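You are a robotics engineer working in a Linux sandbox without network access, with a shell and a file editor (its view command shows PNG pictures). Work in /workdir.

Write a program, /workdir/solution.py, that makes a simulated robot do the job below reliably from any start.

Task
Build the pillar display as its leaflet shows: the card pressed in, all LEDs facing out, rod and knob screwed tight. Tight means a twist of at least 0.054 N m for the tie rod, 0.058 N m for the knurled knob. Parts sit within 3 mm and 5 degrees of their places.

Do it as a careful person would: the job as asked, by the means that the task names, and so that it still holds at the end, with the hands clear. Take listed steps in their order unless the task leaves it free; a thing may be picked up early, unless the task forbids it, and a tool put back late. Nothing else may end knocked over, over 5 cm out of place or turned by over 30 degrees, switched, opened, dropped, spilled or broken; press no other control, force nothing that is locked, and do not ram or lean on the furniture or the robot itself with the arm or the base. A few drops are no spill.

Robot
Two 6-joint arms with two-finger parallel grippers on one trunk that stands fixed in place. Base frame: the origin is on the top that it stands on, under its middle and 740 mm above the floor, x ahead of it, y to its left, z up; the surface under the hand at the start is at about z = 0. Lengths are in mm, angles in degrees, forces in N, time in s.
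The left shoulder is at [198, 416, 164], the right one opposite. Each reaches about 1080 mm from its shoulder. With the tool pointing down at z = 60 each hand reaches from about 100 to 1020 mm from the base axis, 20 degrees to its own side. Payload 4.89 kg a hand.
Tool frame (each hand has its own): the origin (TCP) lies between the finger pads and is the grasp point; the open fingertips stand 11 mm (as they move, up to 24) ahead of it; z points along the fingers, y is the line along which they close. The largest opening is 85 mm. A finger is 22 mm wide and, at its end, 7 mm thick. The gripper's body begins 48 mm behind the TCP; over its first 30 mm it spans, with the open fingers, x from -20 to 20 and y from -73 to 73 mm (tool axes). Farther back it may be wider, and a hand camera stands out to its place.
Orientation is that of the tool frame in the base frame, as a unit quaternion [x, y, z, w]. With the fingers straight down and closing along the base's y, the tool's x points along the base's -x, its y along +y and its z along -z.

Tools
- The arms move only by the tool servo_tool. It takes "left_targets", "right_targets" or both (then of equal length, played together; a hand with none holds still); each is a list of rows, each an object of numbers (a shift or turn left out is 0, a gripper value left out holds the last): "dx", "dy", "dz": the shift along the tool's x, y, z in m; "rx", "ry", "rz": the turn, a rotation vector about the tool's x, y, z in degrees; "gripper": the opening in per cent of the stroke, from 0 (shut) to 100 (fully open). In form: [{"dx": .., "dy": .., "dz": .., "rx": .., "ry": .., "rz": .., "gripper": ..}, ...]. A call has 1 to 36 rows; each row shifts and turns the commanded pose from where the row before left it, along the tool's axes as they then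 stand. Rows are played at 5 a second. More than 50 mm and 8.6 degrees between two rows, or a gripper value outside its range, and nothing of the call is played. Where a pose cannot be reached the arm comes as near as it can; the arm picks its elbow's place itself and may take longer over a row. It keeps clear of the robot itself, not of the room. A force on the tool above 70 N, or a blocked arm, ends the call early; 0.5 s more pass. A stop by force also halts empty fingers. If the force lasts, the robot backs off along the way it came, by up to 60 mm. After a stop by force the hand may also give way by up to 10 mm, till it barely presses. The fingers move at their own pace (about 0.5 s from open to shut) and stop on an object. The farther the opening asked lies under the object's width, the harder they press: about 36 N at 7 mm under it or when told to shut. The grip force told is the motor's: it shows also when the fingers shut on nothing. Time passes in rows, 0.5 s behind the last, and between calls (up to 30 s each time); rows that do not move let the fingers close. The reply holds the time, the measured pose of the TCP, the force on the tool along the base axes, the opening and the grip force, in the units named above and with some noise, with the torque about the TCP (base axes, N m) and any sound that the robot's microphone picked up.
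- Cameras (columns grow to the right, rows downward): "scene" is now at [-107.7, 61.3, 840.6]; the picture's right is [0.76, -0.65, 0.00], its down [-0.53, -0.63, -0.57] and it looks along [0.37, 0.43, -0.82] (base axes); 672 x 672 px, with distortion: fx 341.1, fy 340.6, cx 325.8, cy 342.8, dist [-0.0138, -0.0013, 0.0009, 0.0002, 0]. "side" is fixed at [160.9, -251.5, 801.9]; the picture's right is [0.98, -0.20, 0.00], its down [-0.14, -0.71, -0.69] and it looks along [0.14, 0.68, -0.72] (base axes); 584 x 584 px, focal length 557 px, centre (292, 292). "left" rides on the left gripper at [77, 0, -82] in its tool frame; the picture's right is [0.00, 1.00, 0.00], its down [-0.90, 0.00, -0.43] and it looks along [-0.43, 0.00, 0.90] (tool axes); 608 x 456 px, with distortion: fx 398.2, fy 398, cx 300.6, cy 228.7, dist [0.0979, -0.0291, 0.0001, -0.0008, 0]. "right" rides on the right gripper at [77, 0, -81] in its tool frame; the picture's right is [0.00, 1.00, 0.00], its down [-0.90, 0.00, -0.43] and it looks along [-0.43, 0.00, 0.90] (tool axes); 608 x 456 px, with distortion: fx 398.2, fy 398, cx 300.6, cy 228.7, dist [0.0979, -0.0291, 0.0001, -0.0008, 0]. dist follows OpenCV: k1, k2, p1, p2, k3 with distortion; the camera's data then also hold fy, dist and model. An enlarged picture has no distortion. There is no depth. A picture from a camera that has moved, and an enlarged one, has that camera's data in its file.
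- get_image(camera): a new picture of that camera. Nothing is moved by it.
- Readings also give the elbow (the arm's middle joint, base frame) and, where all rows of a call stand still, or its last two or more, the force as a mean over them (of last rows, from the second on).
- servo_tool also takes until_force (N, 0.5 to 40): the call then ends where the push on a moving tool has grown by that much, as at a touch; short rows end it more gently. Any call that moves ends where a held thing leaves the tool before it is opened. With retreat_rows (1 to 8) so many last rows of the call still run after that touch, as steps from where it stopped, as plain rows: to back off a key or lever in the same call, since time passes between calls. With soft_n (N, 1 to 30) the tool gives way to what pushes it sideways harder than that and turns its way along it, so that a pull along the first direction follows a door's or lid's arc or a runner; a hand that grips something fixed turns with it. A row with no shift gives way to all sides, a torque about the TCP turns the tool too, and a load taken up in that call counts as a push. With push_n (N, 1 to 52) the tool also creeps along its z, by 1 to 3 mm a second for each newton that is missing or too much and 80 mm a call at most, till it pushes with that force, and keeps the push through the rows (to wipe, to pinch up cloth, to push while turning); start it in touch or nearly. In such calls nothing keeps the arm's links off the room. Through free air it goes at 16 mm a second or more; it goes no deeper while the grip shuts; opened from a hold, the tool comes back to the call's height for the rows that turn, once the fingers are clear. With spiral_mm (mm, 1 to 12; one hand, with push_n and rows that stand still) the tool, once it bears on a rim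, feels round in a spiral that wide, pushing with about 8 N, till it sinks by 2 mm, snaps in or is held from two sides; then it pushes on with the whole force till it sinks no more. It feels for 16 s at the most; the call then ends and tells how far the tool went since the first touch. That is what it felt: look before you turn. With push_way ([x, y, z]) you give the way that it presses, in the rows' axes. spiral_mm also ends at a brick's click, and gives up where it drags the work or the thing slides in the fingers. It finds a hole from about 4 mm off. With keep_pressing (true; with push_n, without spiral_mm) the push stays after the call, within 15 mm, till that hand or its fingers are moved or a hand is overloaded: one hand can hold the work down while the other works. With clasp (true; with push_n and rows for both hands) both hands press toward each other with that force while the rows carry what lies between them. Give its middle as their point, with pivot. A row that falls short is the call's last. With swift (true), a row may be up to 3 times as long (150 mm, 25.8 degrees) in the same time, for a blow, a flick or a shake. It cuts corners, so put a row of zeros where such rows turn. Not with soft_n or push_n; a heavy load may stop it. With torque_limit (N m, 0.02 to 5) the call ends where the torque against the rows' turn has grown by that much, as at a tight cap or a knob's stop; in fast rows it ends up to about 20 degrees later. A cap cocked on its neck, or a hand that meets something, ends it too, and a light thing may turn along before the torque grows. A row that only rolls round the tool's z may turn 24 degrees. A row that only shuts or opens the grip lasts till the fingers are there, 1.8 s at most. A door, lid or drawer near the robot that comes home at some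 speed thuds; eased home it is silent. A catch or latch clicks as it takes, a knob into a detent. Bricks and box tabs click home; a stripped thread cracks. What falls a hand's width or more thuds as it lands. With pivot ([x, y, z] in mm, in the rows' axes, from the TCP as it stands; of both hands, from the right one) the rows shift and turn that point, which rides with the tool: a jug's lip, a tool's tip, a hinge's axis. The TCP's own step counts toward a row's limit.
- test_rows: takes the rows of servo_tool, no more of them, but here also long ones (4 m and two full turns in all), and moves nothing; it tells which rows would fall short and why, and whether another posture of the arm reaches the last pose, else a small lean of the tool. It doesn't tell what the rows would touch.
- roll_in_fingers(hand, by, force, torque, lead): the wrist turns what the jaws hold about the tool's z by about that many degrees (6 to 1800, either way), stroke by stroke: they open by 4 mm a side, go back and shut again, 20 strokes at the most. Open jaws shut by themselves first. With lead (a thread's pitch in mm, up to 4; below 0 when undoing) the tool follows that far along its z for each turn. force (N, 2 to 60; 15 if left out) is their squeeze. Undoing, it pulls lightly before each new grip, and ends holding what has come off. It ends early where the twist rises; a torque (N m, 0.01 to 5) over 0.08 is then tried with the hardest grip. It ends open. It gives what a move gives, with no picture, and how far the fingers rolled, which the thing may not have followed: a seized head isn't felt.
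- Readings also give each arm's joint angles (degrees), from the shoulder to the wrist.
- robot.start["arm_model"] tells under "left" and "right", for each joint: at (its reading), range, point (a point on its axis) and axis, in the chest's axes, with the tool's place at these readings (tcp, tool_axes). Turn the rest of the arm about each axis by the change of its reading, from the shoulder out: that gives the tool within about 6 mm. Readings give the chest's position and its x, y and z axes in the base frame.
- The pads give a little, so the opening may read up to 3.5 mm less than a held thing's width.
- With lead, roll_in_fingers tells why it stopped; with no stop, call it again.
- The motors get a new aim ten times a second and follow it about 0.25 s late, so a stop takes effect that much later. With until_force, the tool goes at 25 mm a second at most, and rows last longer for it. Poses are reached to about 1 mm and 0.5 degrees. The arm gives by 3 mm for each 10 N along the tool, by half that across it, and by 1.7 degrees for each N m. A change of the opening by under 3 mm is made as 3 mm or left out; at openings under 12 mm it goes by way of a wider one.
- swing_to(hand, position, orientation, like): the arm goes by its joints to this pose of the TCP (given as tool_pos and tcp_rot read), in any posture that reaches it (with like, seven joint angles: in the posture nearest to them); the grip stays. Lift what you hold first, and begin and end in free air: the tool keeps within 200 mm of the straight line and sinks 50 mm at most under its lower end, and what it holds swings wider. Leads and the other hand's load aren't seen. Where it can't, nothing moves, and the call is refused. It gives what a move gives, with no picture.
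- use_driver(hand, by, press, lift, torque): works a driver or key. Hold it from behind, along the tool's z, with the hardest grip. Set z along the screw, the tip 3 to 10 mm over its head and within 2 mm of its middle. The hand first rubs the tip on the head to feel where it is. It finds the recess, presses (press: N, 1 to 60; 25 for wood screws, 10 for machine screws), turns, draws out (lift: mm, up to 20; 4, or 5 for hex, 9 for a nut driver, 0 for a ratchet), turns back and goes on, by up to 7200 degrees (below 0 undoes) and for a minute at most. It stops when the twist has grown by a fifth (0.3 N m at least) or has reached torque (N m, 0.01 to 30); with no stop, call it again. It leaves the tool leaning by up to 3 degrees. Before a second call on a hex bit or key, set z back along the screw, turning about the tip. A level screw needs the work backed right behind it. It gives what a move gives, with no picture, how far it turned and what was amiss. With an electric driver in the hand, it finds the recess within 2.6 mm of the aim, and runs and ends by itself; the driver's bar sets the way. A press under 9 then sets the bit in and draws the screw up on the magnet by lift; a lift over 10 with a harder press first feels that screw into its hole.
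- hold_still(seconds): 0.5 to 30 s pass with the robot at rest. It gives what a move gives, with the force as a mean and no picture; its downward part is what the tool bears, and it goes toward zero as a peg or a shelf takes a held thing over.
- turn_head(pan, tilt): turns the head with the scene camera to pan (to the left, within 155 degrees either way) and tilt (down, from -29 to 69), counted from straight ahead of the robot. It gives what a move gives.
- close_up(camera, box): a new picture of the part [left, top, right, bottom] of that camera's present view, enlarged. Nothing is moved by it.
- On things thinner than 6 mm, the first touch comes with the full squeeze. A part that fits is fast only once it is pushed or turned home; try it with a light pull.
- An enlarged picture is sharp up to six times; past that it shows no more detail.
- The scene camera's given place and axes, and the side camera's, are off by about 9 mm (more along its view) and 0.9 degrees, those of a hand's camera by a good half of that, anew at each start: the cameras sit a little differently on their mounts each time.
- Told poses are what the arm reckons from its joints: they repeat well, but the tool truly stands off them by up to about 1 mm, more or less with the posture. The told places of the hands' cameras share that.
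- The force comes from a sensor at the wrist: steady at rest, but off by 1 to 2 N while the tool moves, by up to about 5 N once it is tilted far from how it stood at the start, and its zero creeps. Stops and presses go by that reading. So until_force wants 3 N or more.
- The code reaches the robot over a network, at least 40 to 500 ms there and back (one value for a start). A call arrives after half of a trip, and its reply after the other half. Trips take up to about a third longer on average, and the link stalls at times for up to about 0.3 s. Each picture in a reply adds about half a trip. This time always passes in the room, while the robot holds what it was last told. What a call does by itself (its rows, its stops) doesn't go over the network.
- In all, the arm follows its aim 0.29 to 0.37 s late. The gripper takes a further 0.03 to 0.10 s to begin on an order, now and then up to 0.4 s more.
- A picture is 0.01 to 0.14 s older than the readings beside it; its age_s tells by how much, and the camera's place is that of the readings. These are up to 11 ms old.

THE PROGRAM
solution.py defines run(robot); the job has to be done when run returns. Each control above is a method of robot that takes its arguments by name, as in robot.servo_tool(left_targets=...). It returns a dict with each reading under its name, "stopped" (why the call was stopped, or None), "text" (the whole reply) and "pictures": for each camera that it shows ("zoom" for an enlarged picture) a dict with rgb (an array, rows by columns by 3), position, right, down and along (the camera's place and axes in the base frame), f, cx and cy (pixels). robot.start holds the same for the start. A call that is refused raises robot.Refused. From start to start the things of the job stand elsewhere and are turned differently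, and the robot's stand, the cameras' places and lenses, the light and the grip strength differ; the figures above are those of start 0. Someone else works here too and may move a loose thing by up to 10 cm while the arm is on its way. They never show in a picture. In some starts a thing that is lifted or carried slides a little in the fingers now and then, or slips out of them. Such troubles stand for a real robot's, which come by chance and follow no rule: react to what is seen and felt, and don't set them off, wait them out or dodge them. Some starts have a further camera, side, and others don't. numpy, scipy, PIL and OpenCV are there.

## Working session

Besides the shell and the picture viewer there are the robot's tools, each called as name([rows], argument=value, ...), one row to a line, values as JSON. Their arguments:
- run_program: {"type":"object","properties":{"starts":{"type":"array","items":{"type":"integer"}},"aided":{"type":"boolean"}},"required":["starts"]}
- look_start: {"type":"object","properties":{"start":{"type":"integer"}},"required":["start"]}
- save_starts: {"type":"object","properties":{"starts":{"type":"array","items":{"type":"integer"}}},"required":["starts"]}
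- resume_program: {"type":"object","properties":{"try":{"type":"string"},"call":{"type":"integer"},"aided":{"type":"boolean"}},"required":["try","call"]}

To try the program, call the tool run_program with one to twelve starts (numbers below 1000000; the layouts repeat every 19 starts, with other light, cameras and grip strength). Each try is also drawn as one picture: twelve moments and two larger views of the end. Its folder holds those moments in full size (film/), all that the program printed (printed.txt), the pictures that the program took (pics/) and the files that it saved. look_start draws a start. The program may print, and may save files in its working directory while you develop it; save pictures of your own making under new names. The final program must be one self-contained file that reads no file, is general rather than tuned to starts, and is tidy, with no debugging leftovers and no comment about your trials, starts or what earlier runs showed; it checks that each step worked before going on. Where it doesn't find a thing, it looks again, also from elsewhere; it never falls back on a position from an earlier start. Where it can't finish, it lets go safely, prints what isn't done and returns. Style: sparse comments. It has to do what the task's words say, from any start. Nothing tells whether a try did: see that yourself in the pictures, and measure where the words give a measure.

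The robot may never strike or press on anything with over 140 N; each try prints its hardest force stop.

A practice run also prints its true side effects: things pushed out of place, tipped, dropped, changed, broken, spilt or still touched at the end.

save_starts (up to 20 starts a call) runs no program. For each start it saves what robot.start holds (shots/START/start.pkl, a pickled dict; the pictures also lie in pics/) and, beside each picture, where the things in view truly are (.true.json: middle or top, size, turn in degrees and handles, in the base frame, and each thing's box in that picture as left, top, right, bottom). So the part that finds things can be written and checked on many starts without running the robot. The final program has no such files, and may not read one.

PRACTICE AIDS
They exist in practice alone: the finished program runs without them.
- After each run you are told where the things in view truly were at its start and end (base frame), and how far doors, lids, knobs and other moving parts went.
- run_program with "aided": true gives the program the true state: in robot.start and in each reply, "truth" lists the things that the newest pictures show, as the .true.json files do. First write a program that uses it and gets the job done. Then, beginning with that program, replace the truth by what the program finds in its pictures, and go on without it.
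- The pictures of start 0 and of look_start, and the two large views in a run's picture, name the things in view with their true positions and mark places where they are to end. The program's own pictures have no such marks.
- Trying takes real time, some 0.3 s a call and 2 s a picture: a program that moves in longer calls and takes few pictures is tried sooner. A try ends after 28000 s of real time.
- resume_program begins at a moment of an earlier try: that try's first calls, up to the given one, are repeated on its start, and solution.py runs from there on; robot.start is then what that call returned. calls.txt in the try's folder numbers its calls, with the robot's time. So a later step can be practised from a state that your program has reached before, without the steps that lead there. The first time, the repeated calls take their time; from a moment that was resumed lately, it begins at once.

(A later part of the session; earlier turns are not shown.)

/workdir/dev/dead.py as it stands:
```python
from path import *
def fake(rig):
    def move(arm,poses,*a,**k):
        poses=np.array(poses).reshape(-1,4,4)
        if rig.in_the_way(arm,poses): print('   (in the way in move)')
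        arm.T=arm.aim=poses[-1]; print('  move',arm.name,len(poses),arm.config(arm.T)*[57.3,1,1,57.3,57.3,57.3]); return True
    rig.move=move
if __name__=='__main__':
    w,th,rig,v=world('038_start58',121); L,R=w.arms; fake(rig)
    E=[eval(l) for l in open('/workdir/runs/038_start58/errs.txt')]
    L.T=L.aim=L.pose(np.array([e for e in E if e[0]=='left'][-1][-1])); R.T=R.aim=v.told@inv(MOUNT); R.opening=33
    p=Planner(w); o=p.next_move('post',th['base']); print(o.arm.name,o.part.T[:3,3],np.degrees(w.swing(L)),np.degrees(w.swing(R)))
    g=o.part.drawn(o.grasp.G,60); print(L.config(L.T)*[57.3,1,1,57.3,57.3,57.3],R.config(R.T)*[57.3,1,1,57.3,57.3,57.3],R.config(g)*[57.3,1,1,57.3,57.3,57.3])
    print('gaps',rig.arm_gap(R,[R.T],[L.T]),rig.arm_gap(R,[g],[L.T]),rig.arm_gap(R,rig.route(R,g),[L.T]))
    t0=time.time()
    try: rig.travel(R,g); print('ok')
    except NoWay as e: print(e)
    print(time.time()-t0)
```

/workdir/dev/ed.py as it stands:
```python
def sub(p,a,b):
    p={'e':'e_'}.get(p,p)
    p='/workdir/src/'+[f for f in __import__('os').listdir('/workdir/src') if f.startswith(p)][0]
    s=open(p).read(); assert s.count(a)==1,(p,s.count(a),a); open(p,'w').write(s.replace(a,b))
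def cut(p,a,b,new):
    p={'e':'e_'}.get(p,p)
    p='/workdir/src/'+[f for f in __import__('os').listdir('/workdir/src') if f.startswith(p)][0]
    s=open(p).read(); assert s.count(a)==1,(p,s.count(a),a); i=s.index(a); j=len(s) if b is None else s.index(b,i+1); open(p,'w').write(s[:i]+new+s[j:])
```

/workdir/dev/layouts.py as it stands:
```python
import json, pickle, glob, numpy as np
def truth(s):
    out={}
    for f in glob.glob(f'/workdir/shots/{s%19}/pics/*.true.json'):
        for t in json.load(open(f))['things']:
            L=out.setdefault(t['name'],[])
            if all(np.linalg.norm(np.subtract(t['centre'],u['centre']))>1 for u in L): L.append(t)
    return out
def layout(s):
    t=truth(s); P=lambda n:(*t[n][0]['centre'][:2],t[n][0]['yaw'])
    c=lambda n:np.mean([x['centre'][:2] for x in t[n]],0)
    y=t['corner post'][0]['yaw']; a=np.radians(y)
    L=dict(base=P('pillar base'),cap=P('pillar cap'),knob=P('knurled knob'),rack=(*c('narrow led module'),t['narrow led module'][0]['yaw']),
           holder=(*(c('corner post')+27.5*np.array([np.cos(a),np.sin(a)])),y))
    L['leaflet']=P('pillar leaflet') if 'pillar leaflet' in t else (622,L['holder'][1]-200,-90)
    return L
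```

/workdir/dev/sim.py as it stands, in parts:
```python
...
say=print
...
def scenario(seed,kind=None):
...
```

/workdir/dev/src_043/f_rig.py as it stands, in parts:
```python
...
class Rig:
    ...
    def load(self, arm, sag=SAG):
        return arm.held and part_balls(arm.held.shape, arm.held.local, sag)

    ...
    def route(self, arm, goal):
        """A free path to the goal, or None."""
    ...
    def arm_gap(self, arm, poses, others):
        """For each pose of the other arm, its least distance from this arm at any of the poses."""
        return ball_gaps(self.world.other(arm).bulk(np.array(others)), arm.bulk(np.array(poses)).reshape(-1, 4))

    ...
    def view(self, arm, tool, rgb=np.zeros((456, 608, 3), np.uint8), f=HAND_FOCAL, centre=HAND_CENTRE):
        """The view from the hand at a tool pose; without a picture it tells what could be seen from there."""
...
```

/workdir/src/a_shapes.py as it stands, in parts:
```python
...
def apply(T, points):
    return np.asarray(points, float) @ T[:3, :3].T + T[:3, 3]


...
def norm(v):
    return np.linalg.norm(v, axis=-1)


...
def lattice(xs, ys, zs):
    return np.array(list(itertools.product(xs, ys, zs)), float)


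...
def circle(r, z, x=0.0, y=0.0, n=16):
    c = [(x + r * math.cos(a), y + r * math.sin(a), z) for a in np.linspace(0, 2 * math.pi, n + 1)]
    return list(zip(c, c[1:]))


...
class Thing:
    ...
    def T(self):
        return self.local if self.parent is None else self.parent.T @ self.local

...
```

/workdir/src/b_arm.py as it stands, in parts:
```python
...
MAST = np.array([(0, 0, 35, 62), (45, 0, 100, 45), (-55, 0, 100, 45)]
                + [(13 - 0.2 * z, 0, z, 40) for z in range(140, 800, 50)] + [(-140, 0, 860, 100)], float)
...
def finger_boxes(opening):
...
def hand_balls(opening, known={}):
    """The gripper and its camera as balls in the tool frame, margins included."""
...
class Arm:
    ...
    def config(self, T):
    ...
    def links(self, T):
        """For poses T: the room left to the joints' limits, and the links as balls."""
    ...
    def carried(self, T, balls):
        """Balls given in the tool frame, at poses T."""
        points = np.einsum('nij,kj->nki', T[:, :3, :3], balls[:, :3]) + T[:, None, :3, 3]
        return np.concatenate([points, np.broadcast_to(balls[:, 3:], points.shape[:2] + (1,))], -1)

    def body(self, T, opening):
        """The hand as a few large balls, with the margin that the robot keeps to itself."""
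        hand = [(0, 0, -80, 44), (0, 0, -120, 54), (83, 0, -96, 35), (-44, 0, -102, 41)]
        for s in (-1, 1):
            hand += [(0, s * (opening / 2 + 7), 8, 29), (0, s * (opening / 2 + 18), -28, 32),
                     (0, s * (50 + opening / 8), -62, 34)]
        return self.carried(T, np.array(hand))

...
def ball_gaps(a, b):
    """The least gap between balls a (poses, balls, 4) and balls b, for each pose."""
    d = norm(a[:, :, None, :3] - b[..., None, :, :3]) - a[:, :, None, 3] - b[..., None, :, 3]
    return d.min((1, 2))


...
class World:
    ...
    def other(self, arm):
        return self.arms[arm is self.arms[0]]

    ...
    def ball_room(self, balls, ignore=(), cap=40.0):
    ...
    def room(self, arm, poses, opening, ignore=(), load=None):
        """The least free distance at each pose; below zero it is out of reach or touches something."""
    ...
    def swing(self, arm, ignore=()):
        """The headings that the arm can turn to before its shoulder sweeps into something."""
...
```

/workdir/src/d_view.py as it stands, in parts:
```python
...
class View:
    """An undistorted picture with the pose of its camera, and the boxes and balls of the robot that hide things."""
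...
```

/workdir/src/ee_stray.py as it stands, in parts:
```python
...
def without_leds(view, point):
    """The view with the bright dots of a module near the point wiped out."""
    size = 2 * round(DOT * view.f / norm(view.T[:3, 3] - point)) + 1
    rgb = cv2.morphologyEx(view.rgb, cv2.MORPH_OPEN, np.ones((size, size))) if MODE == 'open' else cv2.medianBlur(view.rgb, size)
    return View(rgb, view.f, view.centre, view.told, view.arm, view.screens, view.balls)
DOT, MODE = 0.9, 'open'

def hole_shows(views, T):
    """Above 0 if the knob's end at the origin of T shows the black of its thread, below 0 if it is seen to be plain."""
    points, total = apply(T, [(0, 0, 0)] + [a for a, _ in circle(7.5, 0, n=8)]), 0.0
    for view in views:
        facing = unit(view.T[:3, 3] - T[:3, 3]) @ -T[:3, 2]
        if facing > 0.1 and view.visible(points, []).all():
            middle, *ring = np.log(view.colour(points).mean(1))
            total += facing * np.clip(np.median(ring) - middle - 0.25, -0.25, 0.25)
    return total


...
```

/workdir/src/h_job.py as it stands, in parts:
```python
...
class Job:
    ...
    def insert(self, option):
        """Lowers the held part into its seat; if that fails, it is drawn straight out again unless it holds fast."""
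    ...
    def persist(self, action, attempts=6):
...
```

```bash
cd /workdir; export OMP_NUM_THREADS=1 OPENBLAS_NUM_THREADS=1; ONLY=78_87,78_88,78_90,78_91,80_117,80_118,80_120,80_121,71_172,71_173,48_89,48_90,71_114,71_115,44_101,44_102
(timeout 520 python3 dev/hunt_test.py module only=$ONLY mode=open dot=0.9 > /tmp/h1.txt 2>&1 &) ; timeout 520 python3 dev/hunt_test.py module only=$ONLY mode=median dot=1.6 > /tmp/h2.txt 2>&1; sleep 5; cat /tmp/h1.txt; echo; cat /tmp/h2.txt
```

```text
35 44 101 module far [0] | 0.59 d0.7 a0.7 | 0.41 d14.9 a10.0 | top  9s
35 44 102 module near [0] | 0.43 d0.7 a0.1 | 0.27 d8.5 a5.8 | top  10s
35 48 89 module far [0] | 0.46 d1.4 a0.9 | 0.17 d8.5 a3.6 | top  10s
35 48 90 module near [0] | 0.23 d1.2 a0.2 | 0.18 d147.5 a89.6 | top  10s
43 71 114 module far [90, 0] | 0.29 d1.3 a1.4 | 0.31 d10.8 a7.5 | top 0.33 d6.3 a6.1 9s
43 71 115 module near [90, 0] | 0.24 d2.2 a4.2 | 0.27 d9.0 a6.1 | top 0.32 d4.2 a3.8 9s
43 71 172 module far [90, 0] | 0.61 d1.6 a0.0 | 0.14 d169.3 a35.1 | top  9s
43 71 173 module near [90, 0] | 0.51 d0.7 a0.0 | 0.28 d9.1 a7.7 | top  8s
43 78 87 module far [90] | 0.62 d2.1 a0.0 | 0.42 d8.6 a6.5 | top  9s
43 78 88 module near [90] | 0.57 d0.8 a0.0 | 0.28 d7.7 a0.0 | top  11s
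43 78 90 module far [90] | 0.70 d1.3 a0.0 | 0.46 d8.1 a8.2 | top  10s
43 78 91 module near [90] | 0.50 d0.8 a0.0 | 0.28 d8.7 a6.7 | top  10s
43 80 117 module far [90] | 0.66 d1.6 a0.5 | 0.60 d8.6 a6.6 | top  8s
43 80 118 module near [90] | 0.59 d0.9 a0.3 | 0.32 d17.8 a0.5 | top  8s
43 80 120 module far [90] | 0.66 d1.0 a0.7 | 0.41 d9.7 a8.7 | top  7s
43 80 121 module near [90] | 0.56 d0.9 a0.5 | 0.30 d10.3 a14.0 | top  9s

35 44 101 module far [0] | 0.49 d0.7 a0.5 | 0.36 d9.8 a6.8 | top  9s
35 44 102 module near [0] | 0.39 d0.7 a0.4 | 0.25 d10.8 a7.3 | top  10s
35 48 89 module far [0] | 0.40 d0.6 a0.4 | 0.22 d7.7 a4.8 | top  9s
35 48 90 module near [0] | 0.29 d1.2 a0.9 | 0.12 d9.7 a1.6 | top  10s
43 71 114 module far [90, 0] | 0.30 d2.5 a1.7 | 0.27 d8.9 a5.4 | top 0.33 d6.7 a4.8 9s
43 71 115 module near [90, 0] | 0.24 d1.5 a1.1 | 0.24 d7.0 a4.2 | top 0.30 d4.4 a4.2 9s
43 71 172 module far [90, 0] | 0.51 d1.7 a0.0 | 0.14 d166.6 a30.7 | top  9s
43 71 173 module near [90, 0] | 0.34 d3.2 a2.5 | 0.19 d7.6 a8.6 | top  9s
43 78 87 module far [90] | 0.48 d2.3 a0.0 | 0.38 d10.4 a9.4 | top  11s
43 78 88 module near [90] | 0.35 d2.6 a2.4 | 0.29 d8.7 a9.5 | top  10s
43 78 90 module far [90] | 0.63 d1.6 a0.0 | 0.45 d8.4 a12.8 | top  10s
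43 78 91 module near [90] | 0.34 d2.1 a2.2 | 0.22 d24.6 a31.5 | top  9s
43 80 117 module far [90] | 0.61 d2.5 a1.7 | 0.53 d10.3 a8.2 | top  8s
43 80 118 module near [90] | 0.37 d1.8 a1.0 | 0.25 d18.5 a0.6 | top  9s
43 80 120 module far [90] | 0.57 d1.0 a1.2 | 0.40 d7.4 a6.0 | top  8s
43 80 121 module near [90] | 0.37 d2.9 a3.0 | 0.32 d7.1 a3.8 | top 0.37 d3.7 a2.2 10s
```

```bash
cd /workdir; export OMP_NUM_THREADS=1 OPENBLAS_NUM_THREADS=1; python3 - <<'E'
import sys; sys.path.insert(0,'dev')
from ed import *
cut('ee', "    size = 2 * round(DOT", "\n\ndef hole_shows", """    size = 2 * round(0.9 * view.f / norm(view.T[:3, 3] - point)) + 1
    rgb = cv2.morphologyEx(view.rgb, cv2.MORPH_OPEN, np.ones((size, size)))
    return View(rgb, view.f, view.centre, view.told, view.arm, view.screens, view.balls)
""")
E
sed -i '/^lib.__dict__.update/d' dev/hunt_test.py
(timeout 3000 python3 dev/hunt_test.py card,post,rod,cap,module > /tmp/h_all.txt 2>&1 &); cat dev/sim.py; cat dev/show.py; sed -n 1,200p dev/notes.py
```

```text
"""Kinematic stand-in: exact arms, oracle sight.  usage: sim.py first last [kind] [v]"""
import sys,glob,pickle,time,traceback,os; sys.path.insert(0,'/workdir/dev')
from layouts import layout
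exec(compile(''.join(open(p).read() for p in sorted(glob.glob('/workdir/src/*.py'))),'src','exec'))
np.set_printoptions(precision=0,suppress=True,linewidth=170); cv2.setNumThreads(1)
Spy=lambda r:r; trace=errs=truth=lambda *a,**k:None
LOG=[]; VERB='v' in sys.argv; D=np.array([57.3,1,1,57.3,57.3,57.3])
def note(*a,**k):
    if a[0].split()[0] in('choose','trouble','nudge','SIM','room'):
        LOG.append(' '.join(map(str,a)))
        if VERB: print('  ',f'{time.process_time():.0f}',LOG[-1],flush=True)
say=print
def print(*a,**k):
    if not(a and str(a[0]).startswith('Trying')): say(*a,**k)
class Robot:
    class Refused(Exception): pass
    def __init__(s,n):
        s.start=pickle.load(open(f'/workdir/shots/{n}/start.pkl','rb')); s.T={}; s.op={}; s.width=0; s.rows=0
        for h in('left','right'):
            s.T[h]=shift(*s.start[h+'_tool_pos']); s.T[h][:3,:3]=Rotation.from_quat(s.start[h+'_tcp_rot']).as_matrix(); s.op[h]=85
    def reply(s,stopped=None):
        r={'stopped':stopped,'time_s':0}
        for h,T in s.T.items(): r.update({h+'_tool_pos':T[:3,3],h+'_tcp_rot':Rotation.from_matrix(T[:3,:3]).as_quat(),h+'_gripper_width':s.op[h],h+'_wrist_force':[0,0,0]})
        return r
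    def servo_tool(s,left_targets=None,right_targets=None,**o):
        h='left' if left_targets else 'right'
        for r in left_targets or right_targets:
            s.rows+=1; s.T[h]=s.T[h]@twist(np.array([r.get(k,0) for k in('dx','dy','dz','rx','ry','rz')])*(1e3,1e3,1e3,1,1,1))
            if 'gripper' in r: s.op[h]=r['gripper']*0.852 or s.width
        return s.reply()
class Fit:
    def __init__(s,v,T): s.view,s.T,s.fits=v,T,np.ones(5)
    def support(s): return 1.0
ROOM={0:((0,0),(30,5)),6:((15,-1),(0,0)),8:((59,12),(0,0)),10:((15,-1),(0,0)),11:((45,-6),(0,0)),12:((15,-1),(0,0)),15:((73,18),(23,19))}
def scenario(seed,kind=None):
    global bare_mat,candidates
    rng=np.random.default_rng(seed); n=int(rng.integers(19)); L=layout(n); robot=Robot(n); job=Job(robot); rig,w,sight,p=job.rig,job.world,job.sight,job.planner
    k=int(rng.choice([i for i,o in enumerate(ORDER) if kind in(None,o)],p=None)); kind=ORDER[k]
    for name,t in sight.kit.items(): sight.admit(t,flat(*L[name]))
    sight.sought={}; sight.unchecked=set(); lx,ly,lyaw=L['leaflet']; sight.ends=(lx+120,max(L['holder'][1]+320,700),-1200)
    leaf=flat(lx,ly,lyaw+90)@shift(-97); w.fence(leaf,sight.ends); sight.fence=lambda:0
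    r,b=ROOM.get(n,((0,0),(0,0))); job.rack.local=shift(*r)@job.rack.local; base=job.base; base.local=shift(*b)@base.local
    main=min(w.arms,key=lambda a:norm(a.foot-base.T[:3,3])); main.calibrated=True
    for _ in range(k):
        kk=job.todo.pop(0); o=p.next_move(kk,base) if kk=='module' else None
        t=o.part if o else [t for t in w.things if t.kind==kk and t.parent is not base][0]; t.attach(base,o.target if o else base.T@p.open_seats(t,base)[1][0])
    def bare_mat(views,region,cell=5):
        plan=Plan.__new__(Plan); xs,ys=(np.arange(a,b,cell) for a,b in region); plan.points=np.stack(np.broadcast_arrays(xs[None],ys[:,None],0.0),-1); P=plan.points
        mat=(P[...,0]>-40)&(P[...,0]<sight.ends[0])&(P[...,1]<sight.ends[1])&(box_distances(P,leaf,[np.array([(0,-215,-5),(200,215,5)])])>0)
        for a in w.arms: mat&=norm(P-a.foot)>85
        return plan,mat*1.0,None
    S=dict(true=None,dropped=False)
    sight.hunt=lambda *a:type("H",(),dict(candidates=lambda s,x:[(0.7,S["true"])]))()
    rig.picture=lambda arm,*a,**k:rig.view(arm,arm.T)
    sight.fit=lambda v,t,*a:Fit(v,t.T); sight.find_eye=lambda *a:True; sight.pinpoint=lambda *a:0; sight.in_hand=lambda *a:0; sight.follow=lambda *a:0
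    sight.seated=lambda *a:True; job.tighten=lambda o:True
    close_on,nudge,lose,insert,move,feel=job.close_on,job.nudge,job.lose,job.insert,rig.move,rig.feel
    def close2(o,h): robot.width=o.grasp.width; close_on(o,h); robot.width=0
    def lose2(part):
        if part.kind==kind and S['dropped'] is True: S['true']=part.T
        S['dropped']=True; lose(part)
    def feel2(arm,goal,force=6.0,step=4.0,slack=0.0):
        if arm.shut and arm.held is None and slack==3: move(arm,raised(goal,8)); return True
        return feel(arm,goal,force,step,slack)
    def feel_in(o):
        if rng.random()<0.12: move(o.arm,raised(o.target@inv(o.part.local),o.stroke)); note('SIM jam'); raise (Slid if rng.random()<0.6 else Trouble)('jam')
        move(o.arm,o.target@inv(o.part.local))
    def fall(part):
        for _ in range(2000):
            xy=part.T[:2,3]+rng.normal(0,55,2); u=S.setdefault('u',rng.random()); rests=lying(part); T=flat(*xy,rng.uniform(0,360))@rests[rng.integers(len(rests))]; how='flat'
            if kind=='cap' or kind=='knob' and u>0.3: T=flat(*xy,rng.uniform(0,360))@(end_for_end(part) if u>0.88 else np.eye(4)); how='up'
            elif u<0.3 and kind!='knob':
                T=flat(*xy,rng.uniform(0,360))@turn(x=rng.uniform(12,45))@turn(z=rng.choice([0,90,180,270]))@rests[rng.integers(len(rests))]; how='lean'
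                T=raised(T,-apply(T,lattice(*part.shape.bounds.T))[:,2].min())
            P=apply(T,lattice(*np.linspace(*part.shape.bounds,7).T)); d=np.min([box_distances(P,A,b) for A,b in w.solids([part])],0)
            if d.min()>0 and min(norm(xy-a.foot[:2]) for a in w.arms)>130 and xy[0]>0 and (how!='lean' or d.min()<2 and P[d.argmin(),2]>P[:,2].mean()): break
        note('SIM drop',kind,how,xy,f'd{d.min():.0f}'); return T
    def move2(arm,poses,*a,**k):
        P=np.array(poses).reshape(-1,4,4)
        if not S['dropped'] and arm.held and len(P)>4 and norm(P[-1,:2,3]-arm.T[:2,3])>60:
            move(arm,P[:rng.integers(1,len(P)+1)],*a,**k); S['true']=fall(arm.held); S['dropped']=1; raise Dropped('sim')
        return move(arm,poses,*a,**k)
    job.close_on,job.lose,job.feel_in,rig.move,rig.feel=close2,lose2,feel_in,move2,feel2
    job.holds=lambda o:False
    return job,n,k,kind
def play(seed,kind=None):
    LOG.clear(); t0=time.process_time(); job,n,k,kind=scenario(seed,kind); goal=max(len(job.todo)-2,0); out='ok'
    try:
        for _ in range(14):
            if len(job.todo)<=goal: break
            job.persist(job.step)
            if time.process_time()-t0>400: raise Trouble('too slow')
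        else: out='FAIL loop'
    except Trouble as t: out=f'FAIL {t}'
    except Exception: out='CRASH '+traceback.format_exc()[-600:]
    T=[l[8:] for l in LOG if l.startswith('trouble') and 'sim' not in l and 'jam' not in l]
    say(seed,f'L{n} k{k}',*[l[9:] for l in LOG if l.startswith('SIM drop')],out,f'{time.process_time()-t0:.0f}s',f'steps {sum(l.startswith("choose") for l in LOG)}',{t:T.count(t) for t in T} or '',flush=True)
    return job
if __name__=='__main__':
    kind=next((a for a in sys.argv[3:] if a in ORDER),None)
    for seed in range(int(sys.argv[1]),int(sys.argv[2])): play(seed,kind)
import sys,glob; sys.path.insert(0,'/workdir/dev')
from mont import mont
run=sys.argv[1]; fs=[glob.glob(f'/workdir/runs/{run}*/dbg/{int(n):03d}_*.jpg')[0] for n in sys.argv[2:]]
mont(fs,'/tmp/a.png',min(len(fs),3 if len(fs)>4 else 2),1.0 if len(fs)<=4 else 0.85)
import pickle,time,os
np.set_printoptions(precision=2,suppress=True,linewidth=200)
NOTES={'n':0,'job':None,'log':None}
def start_notes(job):
    NOTES['job']=job; NOTES['log']=open('log.txt','w'); NOTES['trace']=open('trace.txt','w'); NOTES['t0']=time.time(); os.makedirs('dbg',exist_ok=True)
def note(*a,match=None,view=None,more=None,pose=None,extra=None):
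    job=NOTES['job']; a=list(a)
    if job is None: return
    if match is not None or view is not None:
        NOTES['n']+=1; name=f"dbg/{NOTES['n']:03d}_{a[0]}_{a[1]}"; v=view or match.view
        im=np.clip(v.rgb*1.5,0,255).astype(np.uint8)
        if match is not None:
            for p,f in zip(match.pixels(match.x),match.fits): cv2.circle(im,tuple((p*16).astype(int)),16,(255,255,0) if f else (255,0,255),-1,cv2.LINE_AA,4)
            a+=[f'n={len(match.points)} s={match.support():.2f}',match.x]
        a+=[f"#{NOTES['n']}"]
        if pose is not None:
            g=Thing(a[1],pose)
            for p,q in v.project(apply(pose,edges_of(g,v.T[:3,3]))): cv2.line(im,tuple((p*16).astype(int)),tuple((q*16).astype(int)),(255,255,0),1,cv2.LINE_AA,4)
        cv2.imwrite(name+'.jpg',im[...,::-1],[cv2.IMWRITE_JPEG_QUALITY,88])
        th=job.world.things
        pickle.dump(dict(rgb=v.rgb.astype(np.uint8),f=v.f,centre=v.centre,told=v.told,eye=None if v.arm is None else v.arm.eye,screens=v.screens,balls=v.balls,ends=job.sight.ends,
            things=[(t.kind,t.T,th.index(t.parent) if t.parent in th else ('arm' if t.parent else None)) for t in th],
            chosen=[] if match is None else [th.index(t) for t in match.things if t in th],frame=None if match is None else match.frame,truth=NOTES.get('truth'),extra=extra or NOTES.get('extra'),pose=pose,more=[dict(rgb=w.rgb.astype(np.uint8),f=w.f,centre=w.centre,T=w.T,screens=w.screens,balls=w.balls) for w in more or []]),open(name+'.pkl','wb'))
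    print(f"{job.rig.reply['time_s']:.0f}",*a,file=NOTES['log'],flush=True)
def trace(rig,arm,rows,options):
    if NOTES['job'] is None: return
    r=rig.reply
    print(r['time_s'],arm.name[0],len(rows),options,arm.T[:3,3],arm.opening,r[arm.name+'_wrist_force'],(r['stopped'] or '')[:110],r.get('heard',''),{k:v for k,v in r.items() if k not in rig.robot.start and k not in ('heard','stopped','truth') and 'mean' not in k} or '',file=NOTES['trace'],flush=True)
def errs(arm,goal,n):
    if NOTES['job'] is None: return
    f=lambda A,B:np.r_[A[:3,3]-B[:3,3],Rotation.from_matrix(A[:3,:3]@B[:3,:3].T).as_rotvec(degrees=True)].round(3).tolist()
    print(repr((arm.name,n,f(goal,arm.aim),f(arm.T,goal),arm.config(arm.T).round(3).tolist())),file=open('errs.txt','a'))

TRUE={'card':'player card','rod':'tie rod','post':'corner post','module':'narrow led module','cap':'pillar cap','knob':'knurled knob','base':'pillar base','holder':'post holder','rack':'module holder'}
class Spy:
    def __init__(self,robot): self.r=robot
    def __getattr__(self,k):
        f=getattr(self.r,k)
        if k!='close_up': return f
        def g(**a):
            r=f(**a); NOTES['truth']=r.get('truth'); return r
        return g
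def truth(part,T=None):
    if T is not None: part=Thing(part.kind,T)
    t=NOTES.get('truth')
    if not t: return ''
    if isinstance(t,dict): t=t.get('things',[])
    mid=apply(part.T,part.shape.bounds.mean(0))
    c=[(np.array(x['centre'])-mid,x) for x in t if x['name']==TRUE[part.kind]]
    if not c: return 'TRUE none'
    d,x=min(c,key=lambda e:norm(e[0]))
    return f"TRUE {np.round(d@part.T[:3,:3],1)} tilt {x.get('tilt')}"
```

```bash
cd /workdir; export OMP_NUM_THREADS=1 OPENBLAS_NUM_THREADS=1; tail -7 dev/sim0_result.txt; cat dev/layouts.py | head -30; for s in 0 3 13 39 51; do timeout 200 python3 dev/sim.py $s $((s+1)) v 2>&1 | cut -c1-170 | head -24; done
```

```text
47 L1 k8 module flat [383. -96.] d3 ok 6s steps 4 
48 L2 k4 post flat [437.  34.] d19 ok 5s steps 3 
49 L0 k4 post flat [413. 462.] d9 ok 2s steps 3 
50 L14 k9 module lean [299.  55.] d2 FAIL the fallen module was not found 75s steps 1 {'the module could not be taken where it lay': 5, 'the fallen module was not found': 4}
51 L7 k11 knob up [410.  -8.] d0 FAIL no arm can bring the knob to the base 5s steps 1 {'no arm can bring the knob to the base': 5}
52 L18 k7 module flat [278. 476.] d1 ok 5s steps 4 
53 L14 k0 card lean [132.  28.] d0 FAIL the fallen card was not found 51s steps 1 {'the card could not be taken where it lay': 5, 'the fallen card was not found': 4}
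import json, pickle, glob, numpy as np
def truth(s):
    out={}
    for f in glob.glob(f'/workdir/shots/{s%19}/pics/*.true.json'):
        for t in json.load(open(f))['things']:
            L=out.setdefault(t['name'],[])
            if all(np.linalg.norm(np.subtract(t['centre'],u['centre']))>1 for u in L): L.append(t)
    return out
def layout(s):
    t=truth(s); P=lambda n:(*t[n][0]['centre'][:2],t[n][0]['yaw'])
    c=lambda n:np.mean([x['centre'][:2] for x in t[n]],0)
    y=t['corner post'][0]['yaw']; a=np.radians(y)
    L=dict(base=P('pillar base'),cap=P('pillar cap'),knob=P('knurled knob'),rack=(*c('narrow led module'),t['narrow led module'][0]['yaw']),
           holder=(*(c('corner post')+27.5*np.array([np.cos(a),np.sin(a)])),y))
    L['leaflet']=P('pillar leaflet') if 'pillar leaflet' in t else (622,L['holder'][1]-200,-90)
    return L
   1 choose module right 6.6 base [ 0. 38. 34.] 13 22
   1 SIM drop module flat [ 144. -179.] d5
   1 trouble sim
   7 trouble the module could not be taken where it lay
   12 trouble the module could not be taken where it lay
   18 trouble the module could not be taken where it lay
   24 trouble the module could not be taken where it lay
   30 trouble the module could not be taken where it lay
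   41 trouble the fallen module was not found
   50 trouble the fallen module was not found
   58 trouble the fallen module was not found
   66 trouble the fallen module was not found
0 L16 k7 module flat [ 144. -179.] d5 FAIL the fallen module was not found 74s steps 1 {'the module could not be taken where it lay': 5, 'the fallen module was not found'
   0 choose rod left 0.3 base [ 0.  0. 26.] 12 0
   1 SIM drop rod lean [359. 618.] d1
   1 trouble sim
   4 choose rod left 55.5 None [213. 695.   6.] 12 90
   5 trouble the left arm has no free path
   6 trouble the left arm has no free path
   7 trouble the left arm has no free path
   8 trouble the left arm has no free path
   8 trouble the left arm has no free path
   9 trouble the left arm has no free path
   10 trouble the left arm has no free path
   10 trouble the left arm has no free path
3 L15 k1 rod lean [359. 618.] d1 FAIL the rod cannot be set down 10s steps 2 {'the left arm has no free path': 8}
   1 choose cap left 1.7 base [  0.   0. 148.] 34 14
   5 trouble no place to look from
   5 choose cap left 1.7 base [  0.   0. 148.] 34 14
   10 trouble no place to look from
   10 choose cap left 1.7 base [  0.   0. 148.] 34 14
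   14 trouble no place to look from
   14 choose cap left 1.7 base [  0.   0. 148.] 34 14
   18 trouble no place to look from
   18 choose cap left 1.7 base [  0.   0. 148.] 34 14
   22 trouble no place to look from
   22 choose cap left 1.7 base [  0.   0. 148.] 34 14
13 L17 k10 FAIL no place to look from 26s steps 6 {'no place to look from': 5}
   0 choose module left 5.8 base [38. -0. 34.] 13 22
   1 SIM drop module flat [229. 415.] d20
   1 trouble sim
   5 choose module right 89.6 None [410. 188.   6.] 66 115
   8 trouble the right arm has no free path
   8 trouble the right arm has no free path
   9 trouble the right arm has no free path
   10 trouble the right arm has no free path
   10 trouble the right arm has no free path
   11 trouble the right arm has no free path
   11 trouble the right arm has no free path
   12 trouble the right arm has no free path
39 L18 k6 module flat [229. 415.] d20 FAIL the module cannot be set down 12s steps 2 {'the right arm has no free path': 8}
   1 choose knob right 3.3 base [  0.   0. 174.] 28 0
   2 SIM drop knob up [410.  -8.] d0
   2 trouble sim
   3 room [0. 0.] [0. 0.]
   3 trouble no arm can bring the knob to the base
   4 room [0. 0.] [0. 0.]
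   4 trouble no arm can bring the knob to the base
   4 room [0. 0.] [0. 0.]
   4 trouble no arm can bring the knob to the base
   5 room [0. 0.] [0. 0.]
   5 trouble no arm can bring the knob to the base
   5 room [0. 0.] [0. 0.]
   5 trouble no arm can bring the knob to the base
   6 room [0. 0.] [0. 0.]
51 L7 k11 knob up [410.  -8.] d0 FAIL no arm can bring the knob to the base 6s steps 1 {'no arm can bring the knob to the base': 5}
```

```bash
cd /workdir; ls dev; head -c 1500 dev/state.py; echo; echo ------; head -c 1500 dev/resc2.py; cat /tmp/h_all.txt
```

```text
across.py
base0.py
base1.py
build.py
card_only.py
chk.py
dead.py
det2.py
det3.py
det_data.py
det_test.py
drops.py
ed.py
fall.py
foot.py
hand2.py
hand3.py
hand4.py
hand5.py
hand_test.py
he4.npy
hunt_test.py
inject.py
knob.py
layouts.py
lib.py
m1.py
m2.py
m3.py
m4.py
meas.py
mont.py
moved.py
notes.py
odd_cache.py
odd_data.py
odd_eval.py
odd_feat.py
path.py
plan_test.py
probe.py
resc.py
resc2.py
resc3.py
self.py
show.py
sim.py
sim0_result.txt
slips.py
src_040
src_043
state.py
stray_data.py
stray_test.py
t.py
tail_survey.py
why.py
import sys; sys.path.insert(0,'/workdir/dev')
from dead import *
D=[57.3,1,1,57.3,57.3,57.3]
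def state(run,n,name,t):
    w,th,rig,v=world(run,n); fake(rig); arm=[a for a in w.arms if a.name==name][0]; o=w.other(arm)
    tr=[l for l in open(f'/workdir/runs/{run}/trace.txt') if float(l.split()[0])<=t and l.split()[1]==o.name[0]][-1]
    import re; pos=np.array(re.search(r'\[([^\]]*)\]',tr).group(1).split(),float)
    E=[eval(l) for l in open(f'/workdir/runs/{run}/errs.txt')]
    c=min((np.array(e[-1]) for e in E if e[0]==o.name),key=lambda c:norm(o.pose(c)[:3,3]-pos)); o.T=o.aim=o.pose(c)
    arm.T=arm.aim=v.told@inv(MOUNT); d=shot(run,n)[3]
    for t in w.things:
        if isinstance(t.parent,Arm): T=t.T; t.attach(arm,T); arm.held=t
    if d['extra']: arm.opening=d['extra']['opening']
    return w,th,rig,arm,o
if __name__=='__main__':
  for run,n,name,t in (('040_start68',94,'left',908),('040_start78',40,'right',476)):
    w,th,rig,arm,o=state(run,n,name,t); p=Planner(w); part=arm.held
    print(run,arm.config(arm.T)*D,o.config(o.T)*D,np.degrees(w.swing(arm)),np.degrees(w.swing(o)))
    op=p.seating(part,arm,grasps(part.kind)[0],*p.open_seats(part,th['base'])); g=raised(op.target@inv(part.local),op.stroke+HOVER+5)
    print(arm.config(g)*D, w.room(arm,[arm.T,g],arm.opening,load=rig.load(arm)))
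    print(w.room(arm,[raised(arm.T,h) for h in range(0,260,20)],arm.opening,load=rig.load(arm)).round())
    path=rig.route(arm,g); print(path and len(path), path and rig.arm_gap(arm,p
------
from resc import *
class S:
    def __init__(s,w,th,p): s.w,s.th,s.p=w,th,p
    def free_spots(s,part,length=0.0):
        middle, radius = s.th['base'].T[:2, 3], max(norm(part.shape.bounds[1, :2]) + 30, length + 15)
        pts=lattice(np.arange(150,600,30),np.arange(middle[1]-400,middle[1]+400,30),(0,))
        ok=np.min([box_distances(pts+(0,0,5),T,b) for T,b in s.w.solids([part])],0)>radius+10
        pts=pts[ok][:,:2]
        return sorted(pts,key=lambda p:norm(p-middle)+2*s.p.inset(shift(*p)))[:40:3]
rng=np.random.default_rng(int(sys.argv[1]))
for kind in sys.argv[2:]:
  kind,_,mode=kind.partition(':')
  out=[]
  for n in range(14):
    s=int(rng.integers(19)); w,th=setup(s); p=Planner(w); base=th['base']
    for k in ORDER[:ORDER.index(kind)]:
        t=[t for t in w.things if t.kind==k and t.parent is not base][0]; t.attach(base,base.T@p.open_seats(t,base)[1][0])
    for a in w.arms:
        o=p.seating(Thing('knob',np.eye(4)),a,grasps('knob')[0],*p.open_seats(th['knob'],base))
        if o: a.T=raised(o.target@o.grasp.G,100)
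    part=[t for t in w.things if t.kind==kind][0]; part.home=(part.parent,part.local); src=part.T[:2,3]
    for _ in range(1000):
        f=rng.random(); xy=src*f+(1-f)*base.T[:2,3]+rng.normal(0,60,2); T=flat(*xy,rng.uniform(0,360))@(end_for_end(part) if mode=='up' else lying(part)[rng.integers(2)*len(lying(part))//2])
        P=apply(T,lattice(*np.linspace(*part.shape.bounds,5).T))
        if min(box_distances(P,A,b).min() for A,b in w.solids([p34 45 14 card drop [24] | 0.42 d0.9 a1.7 | 0.31 d9.4 a5.7 | top  7s
34 45 36 post drop [0] | 0.77 d0.5 a0.1 | 0.41 d9.6 a0.1 | top  5s
34 45 51 post drop [0, 0] | 0.79 d0.4 a0.1 | 0.42 d19.0 a0.4 | top  5s
34 45 64 module drop [68] | 0.55 d0.9 a0.7 | 0.38 d7.1 a5.0 | top  8s
34 45 72 module drop [68, 114] | 0.54 d0.3 a0.3 | 0.31 d6.8 a11.5 | top  7s
34 45 87 post drop [0, 0, 0] | 0.73 d0.6 a0.0 | 0.30 d17.2 a0.2 | top  5s
34 45 103 module drop [68, 113, 107] | 0.63 d0.4 a0.5 | 0.33 d10.1 a8.0 | top  7s
34 45 118 cap drop [7] | 0.60 d0.4 a0.4 | 0.35 d11.4 a11.4 | top  5s
34 47 24 card drop [90] | 0.66 d0.6 a0.0 | 0.31 d5.9 a11.5 | top  7s
34 47 31 rod drop [19] | 0.70 d1.0 a0.1 | 0.53 d17.8 a0.4 | top  4s
34 47 46 post drop [0] | 0.67 d0.9 a0.6 | 0.34 d9.8 a0.3 | top  6s
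34 47 61 post drop [0, 0] | 0.52 d1.0 a0.5 | 0.44 d7.9 a0.2 | top  6s
34 47 69 module drop [92] | 0.57 d1.3 a1.0 | 0.26 d7.7 a5.9 | top  8s
34 47 95 post drop [0, 0, 0] | 0.67 d0.9 a0.3 | 0.40 d19.5 a0.7 | top  5s
34 47 113 module drop [78, 101] | 0.49 d0.6 a0.8 | 0.27 d7.7 a2.8 | top  7s
34 51 21 card drop [24] | 0.32 d3.4 a1.2 | 0.25 d8.1 a39.1 | top 0.32 d3.6 a1.2 8s
34 51 28 rod drop [17] | 0.39 d3.3 a0.4 | 0.33 d8.6 a1.8 | top  5s
34 51 43 post drop [90] | 0.58 d2.8 a0.3 | 0.49 d10.1 a0.3 | top  6s
34 51 58 post drop [90, 64] | - | 0.59 d9.2 a0.4 | top 0.59 d9.2 a0.4 5s
34 51 76 module drop [0] | - | 0.39 d8.0 a1.4 | top 0.47 d4.0 a1.7 8s
34 51 87 module drop [110, 105] | 0.52 d2.3 a0.7 | 0.41 d7.2 a1.8 | top  7s
34 51 102 post drop [90, 64, 0] | 0.44 d3.2 a0.3 | 0.49 d7.5 a0.1 | top 0.49 d7.5 a0.1 5s
34 51 120 module drop [110, 105, 0] | 0.47 d2.7 a0.7 | 0.31 d8.6 a8.6 | top  7s
34 51 135 cap drop [0] | 0.52 d2.9 a0.6 | 0.32 d8.0 a9.9 | top  5s
```

```bash
cd /workdir; export OMP_NUM_THREADS=1 OPENBLAS_NUM_THREADS=1; cat > dev/draw.py <<'E'
import sim; from sim import *
def panel(w,ax,extra=(),size=620,span=1500,centre=(300,0,350),paths=()):
    im=np.full((size,size,3),255,np.uint8); s=size/span; c=np.array(centre)
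    P={'top':lambda p:np.stack([-(p[...,1]-c[1]),-(p[...,0]-c[0])],-1),'side':lambda p:np.stack([p[...,0]-c[0],-(p[...,2]-c[2])],-1),'back':lambda p:np.stack([-(p[...,1]-c[1]),-(p[...,2]-c[2])],-1)}[ax]
    px=lambda p:np.clip(P(np.asarray(p,float))*s+size/2,-5000,5000).astype(np.int32)
    def solid(T,boxes,col):
        for b in boxes: cv2.polylines(im,[cv2.convexHull(px(apply(T,lattice(*b.T))))],True,col,1)
    def balls(B,col):
        for b in B: cv2.circle(im,tuple(px(b[:3]).tolist()),max(int(b[3]*s),1),col,1)
    for T,b in w.fixed[:4]: solid(T,b,(170,170,170))
    for t in w.things: solid(t.T,t.shape.boxes,(0,0,255) if t.astray or isinstance(t.parent,Arm) else (0,0,0))
    balls(MAST,(150,150,150))
    for a,T,col in [(a,a.T,c_) for a,c_ in zip(w.arms,((200,100,0),(0,140,0)))]+[(a,T,(200,0,200)) for a,T in extra]:
        balls(a.links(T[None])[1][0],col); balls(a.carried(T[None],hand_balls(a.opening))[0][-8:],col); balls(a.column,col); solid(T,finger_boxes(a.opening),col)
    for p in paths: cv2.polylines(im,[px(np.array(p)[:,:3,3])],False,(0,160,255),2)
    return im
def show(w,extra=(),**k): cv2.imwrite('/tmp/a.png',np.hstack([panel(w,ax,extra,**k) for ax in('top','side','back')]))
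def why(w,arm,T,opening=None,ignore=(),load=None):
    opening=arm.opening if opening is None else opening; T=np.array(T).reshape(-1,4,4); room,links=arm.links(T); whole=np.concatenate([links,arm.body(T,opening)],1); columns=np.concatenate([a.column for a in w.arms])
    shoulder=0.6*links[:,1:2]+0.4*links[:,2:3]+(0,0,0,10); upper=np.concatenate([links[:,:10]-(0,0,0,6),shoulder],1)
    hand=hand_balls(opening) if load is None else np.concatenate([hand_balls(opening),load]); hand=arm.carried(T,hand)
    return dict(joints=room.round(),self=ball_gaps(whole[:,22:],upper).round(),columns=ball_gaps(whole[:,13:],columns).round(),mast=ball_gaps(whole[:,3:],MAST).round(),links=w.ball_room(links,ignore).round(),hand=w.ball_room(hand,ignore,20.0).round())
E
cat > /tmp/t.py <<'E'
import sys; sys.path.insert(0,'/workdir/dev')
from draw import *
seed=int(sys.argv[1]); job,n,k,kind=scenario(seed); rig,w=job.rig,job.world; tr=rig.travel; N=[0]
def travel(arm,goal,parking=True):
    try: tr(arm,goal,parking)
    except NoWay:
        path=rig.route(arm,goal); o=w.other(arm)
        say(arm.name,'from',arm.config(arm.T)*D,'to',arm.config(goal)*D,'other',o.config(o.T)*D,'swing',np.degrees(w.swing(arm)),np.degrees(w.swing(o)),'path',path and len(path),path and rig.arm_gap(arm,path,[o.T]))
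        say(why(w,arm,[arm.T,goal],load=rig.load(arm))); show(w,[(arm,goal)],paths=[path] if path else []); sys.exit()
rig.travel=travel
for _ in range(9): job.persist(job.step)
E
for s in 3 39 13; do python3 /tmp/t.py $s; cp /tmp/a.png /tmp/s$s.png; done; python3 -c "
import cv2,numpy as np
cv2.imwrite('/tmp/a.png',cv2.resize(np.vstack([cv2.imread(f'/tmp/s{s}.png') for s in (3,39,13)]),None,fx=0.8,fy=0.8,interpolation=cv2.INTER_AREA))"
```

```text
left from [ 46. 248. 306. -27.  15.  27.] to [ 78. 359. 299.  -0.  -0. 147.] other [ 41. 545. 559.  -0.   0. -41.] swing [-180.   79.] [-180.  180.] path None None
{'joints': array([24., 64.]), 'self': array([ 34., 129.]), 'columns': array([ 53., 146.]), 'mast': array([240., 328.]), 'links': array([40.,  2.]), 'hand': array([-4., 17.])}
right from [ 66. 874. 272.  17.  19. -47.] to [ 50. 685. 272. -17. -19. 133.] other [-60. 420. 860. -57.   0.  -0.] swing [-180.  180.] [-180.  180.] path None None
{'joints': array([ 10., 104.]), 'self': array([297., 273.]), 'columns': array([  5., 297.]), 'mast': array([ 23., 123.]), 'links': array([40., 40.]), 'hand': array([-1., 20.])}
left from [ 17. 588. 540.   0.  -0. -17.] to [-47. 658. 429.  -8.  -2. -13.] other [ 18. 556. 507.  -0.   0. -18.] swing [-180.   28.] [-180.  180.] path None None
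{'joints': array([184., 187.]), 'self': array([267., 268.]), 'columns': array([292., 287.]), 'mast': array([211., 138.]), 'links': array([15., 40.]), 'hand': array([-2., 20.])}
```

View /tmp/a.png

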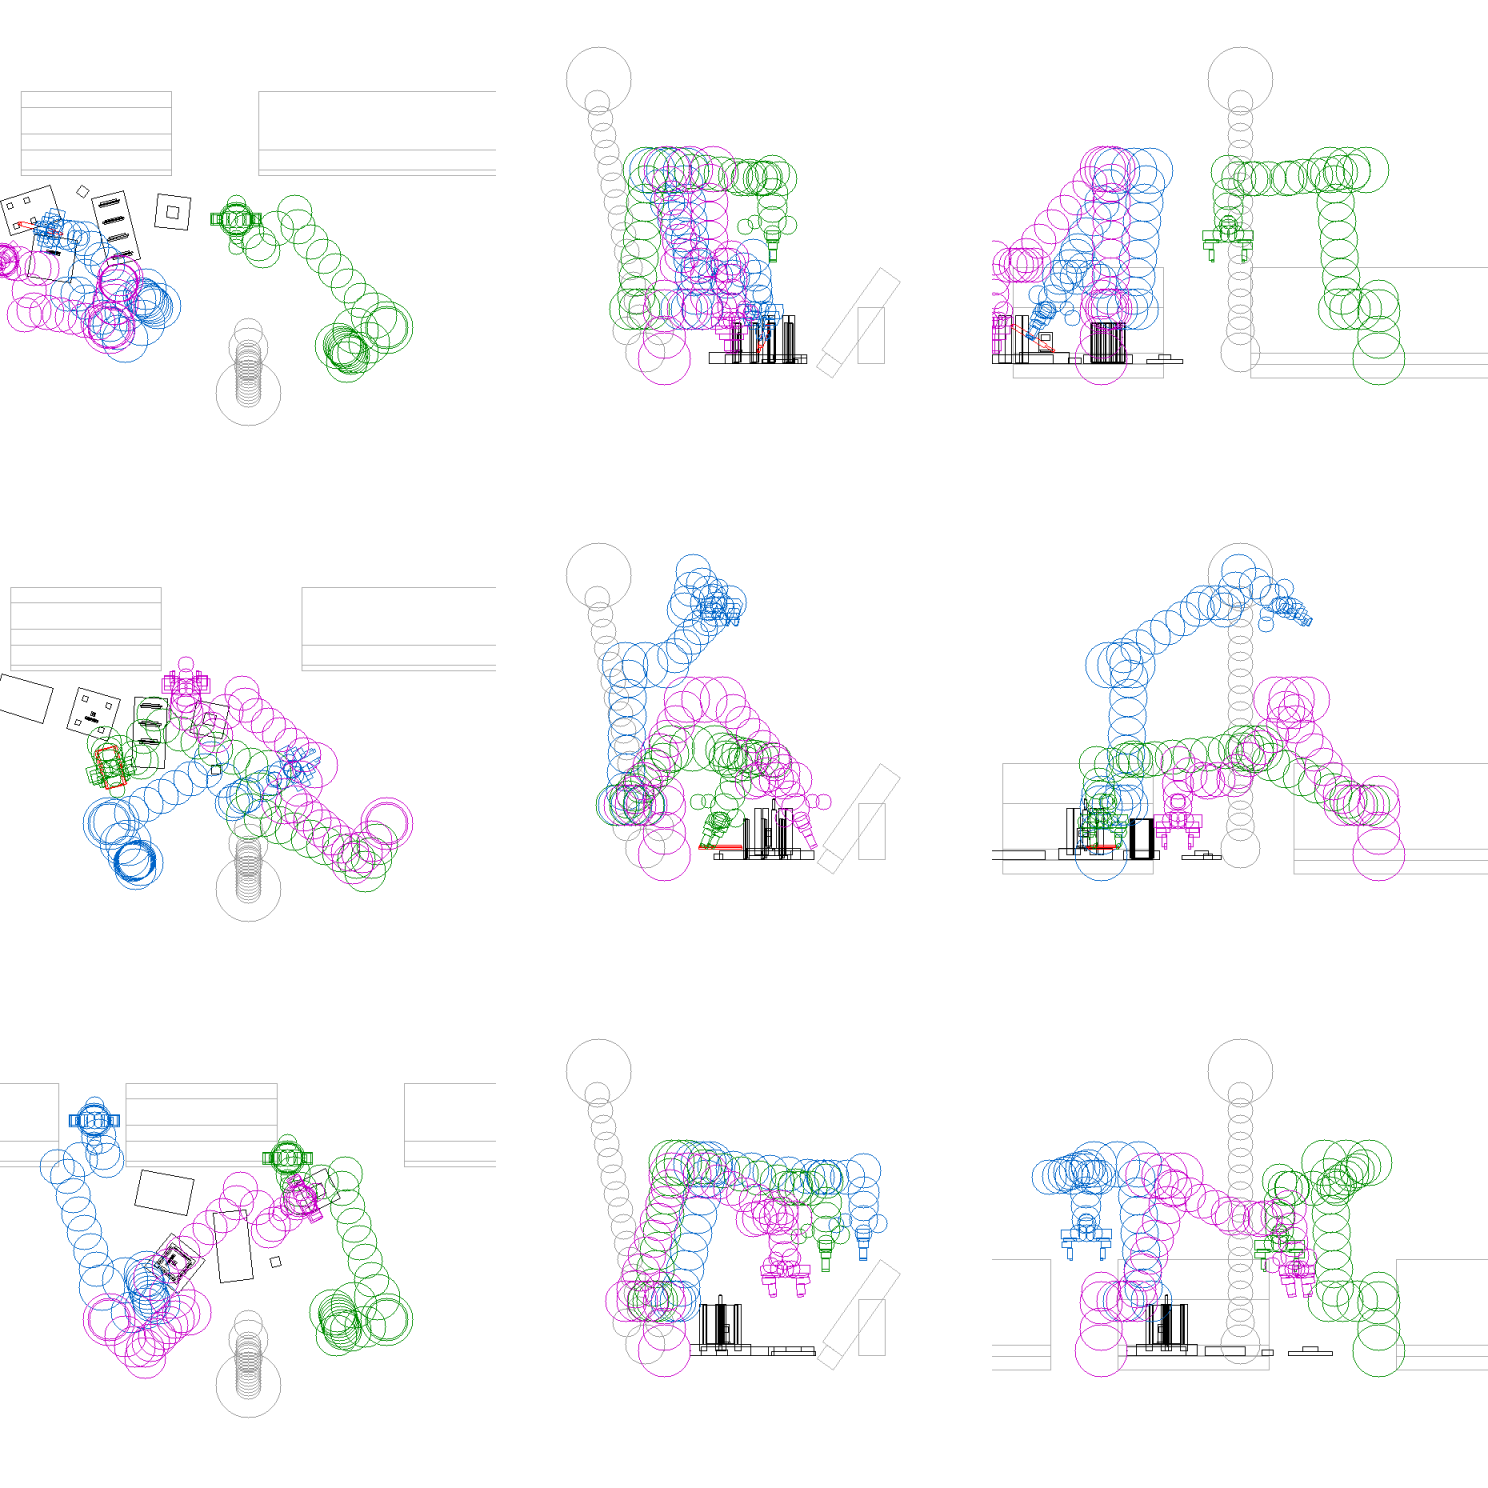

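```bash
cd /workdir; export OMP_NUM_THREADS=1 OPENBLAS_NUM_THREADS=1; for r in 043_start58 043_start71 043_start79; do echo == $r; grep -v " spot \| cal \| orient " runs/$r/log.txt | grep -n -m1 -B7 -A4 "no free path\|no place to look" | cut -c1-190; done
```

```text
== 043_start58
107-566 pull 0.33 1.6500000000000001
108-568 card 24 5.6 None [ 0.   -5.37 22.8 ]
109-571 pull -0.46 0.26999999999999996
110-574 trouble the card has slid in the fingers
111-576 look base n=118 s=0.89 [-0.07  0.04  0.17  0.    0.   -0.04] #39
112-576 hand card 1 [-0.   -4.43  0.07 -4.98  0.    0.  ] TRUE [-0.7 -0.  -0.2] tilt 1 n=143 s=0.00 [0. 0. 0. 0. 0. 0.] #40
113-579 hand card 2 [-0.   -4.64  0.09 -5.13  0.    0.  ] TRUE [-0.6 -0.2 -0.2] tilt 1 n=143 s=0.00 [0. 0. 0. 0. 0. 0.] #41
114:579 trouble the right arm has no free path
115-582 look base n=127 s=0.91 [-0.04  0.09 -0.14  0.    0.    0.18] #42
116-582 hand card 1 [ 0.   -0.51  0.01 -0.55  0.   -0.  ] TRUE [-0.1  0.4 -0.8] tilt 6 n=143 s=0.00 [0. 0. 0. 0. 0. 0.] #43
117-582 trouble the right arm has no free path
118-586 look base n=127 s=0.91 [-0.01 -0.39  0.35  0.    0.   -0.05] #44
== 043_start71
214-1600 hand module 1 [-0.   -0.26  1.28  0.03 -0.    0.  ] TRUE [-0.   0.9 -1.3] tilt 0 n=160 s=0.00 [0. 0. 0. 0. 0. 0.] #117
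215-1606 look rack n=66 s=0.31 [10.22 12.38  0.01  0.    0.    1.86] #118
216-1609 locate rack [ 208. -113.] 0.87 #119
217-1612 locate rack [278. -43.] 0.87 #120
218-1616 locate rack [ 138. -183.] 0.87 #121
219-1619 locate rack [ 200 -100] 0.87 #122
220-1619 trouble the rack has to be looked at again
221:1629 trouble the right arm has no free path
222-1632 trouble the right arm has no free path
223-1642 hand module 1 [-0.    0.23  0.43  0.16 -0.    0.  ] TRUE [ 0.2  1.4 -1.7] tilt 0 n=162 s=0.00 [0. 0. 0. 0. 0. 0.] #123
224-1647 over module [0 0] [ 0.48  0.43  4.16  0.07 -0.19 -0.02]
225-1649 touch module True [ 0.33  0.44  1.59 -0.03 -0.15 -0.03] [ 0.1 -0.9  1. ] TRUE [-0.3  0.7 28.4] tilt 0
== 043_start79
39-390 over card [0 0] [ 0.53 -0.72 11.49  0.08 -0.19  0.1 ]
40-392 touch card True [ 0.05 -0.3   3.24 -0.08  0.11  0.02] [-1.9  3.8 -3.9] TRUE [-23.5   0.4  39.5] tilt 1
41-392 there base n=180 s=0.88 [-0.48 -0.32  0.38 -0.33 -0.22 -0.26] #26
42-395 card 15 0.1 snap [-2.1  1.7  0.5]
43-397 card -0.2 [-2.4  2.7  1.8]
44-401 choose rod left 0.6 base [ 0.  0. 26.] 12 0
45-402 INJECT mover holder [-59.  -0.] -1
46:402 trouble no place to look from
47-402 choose rod left 0.6 base [ 0.  0. 26.] 12 0
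48-402 trouble no place to look from
49-402 choose rod left 0.6 base [ 0.  0. 26.] 12 0
50-402 trouble no place to look from
```

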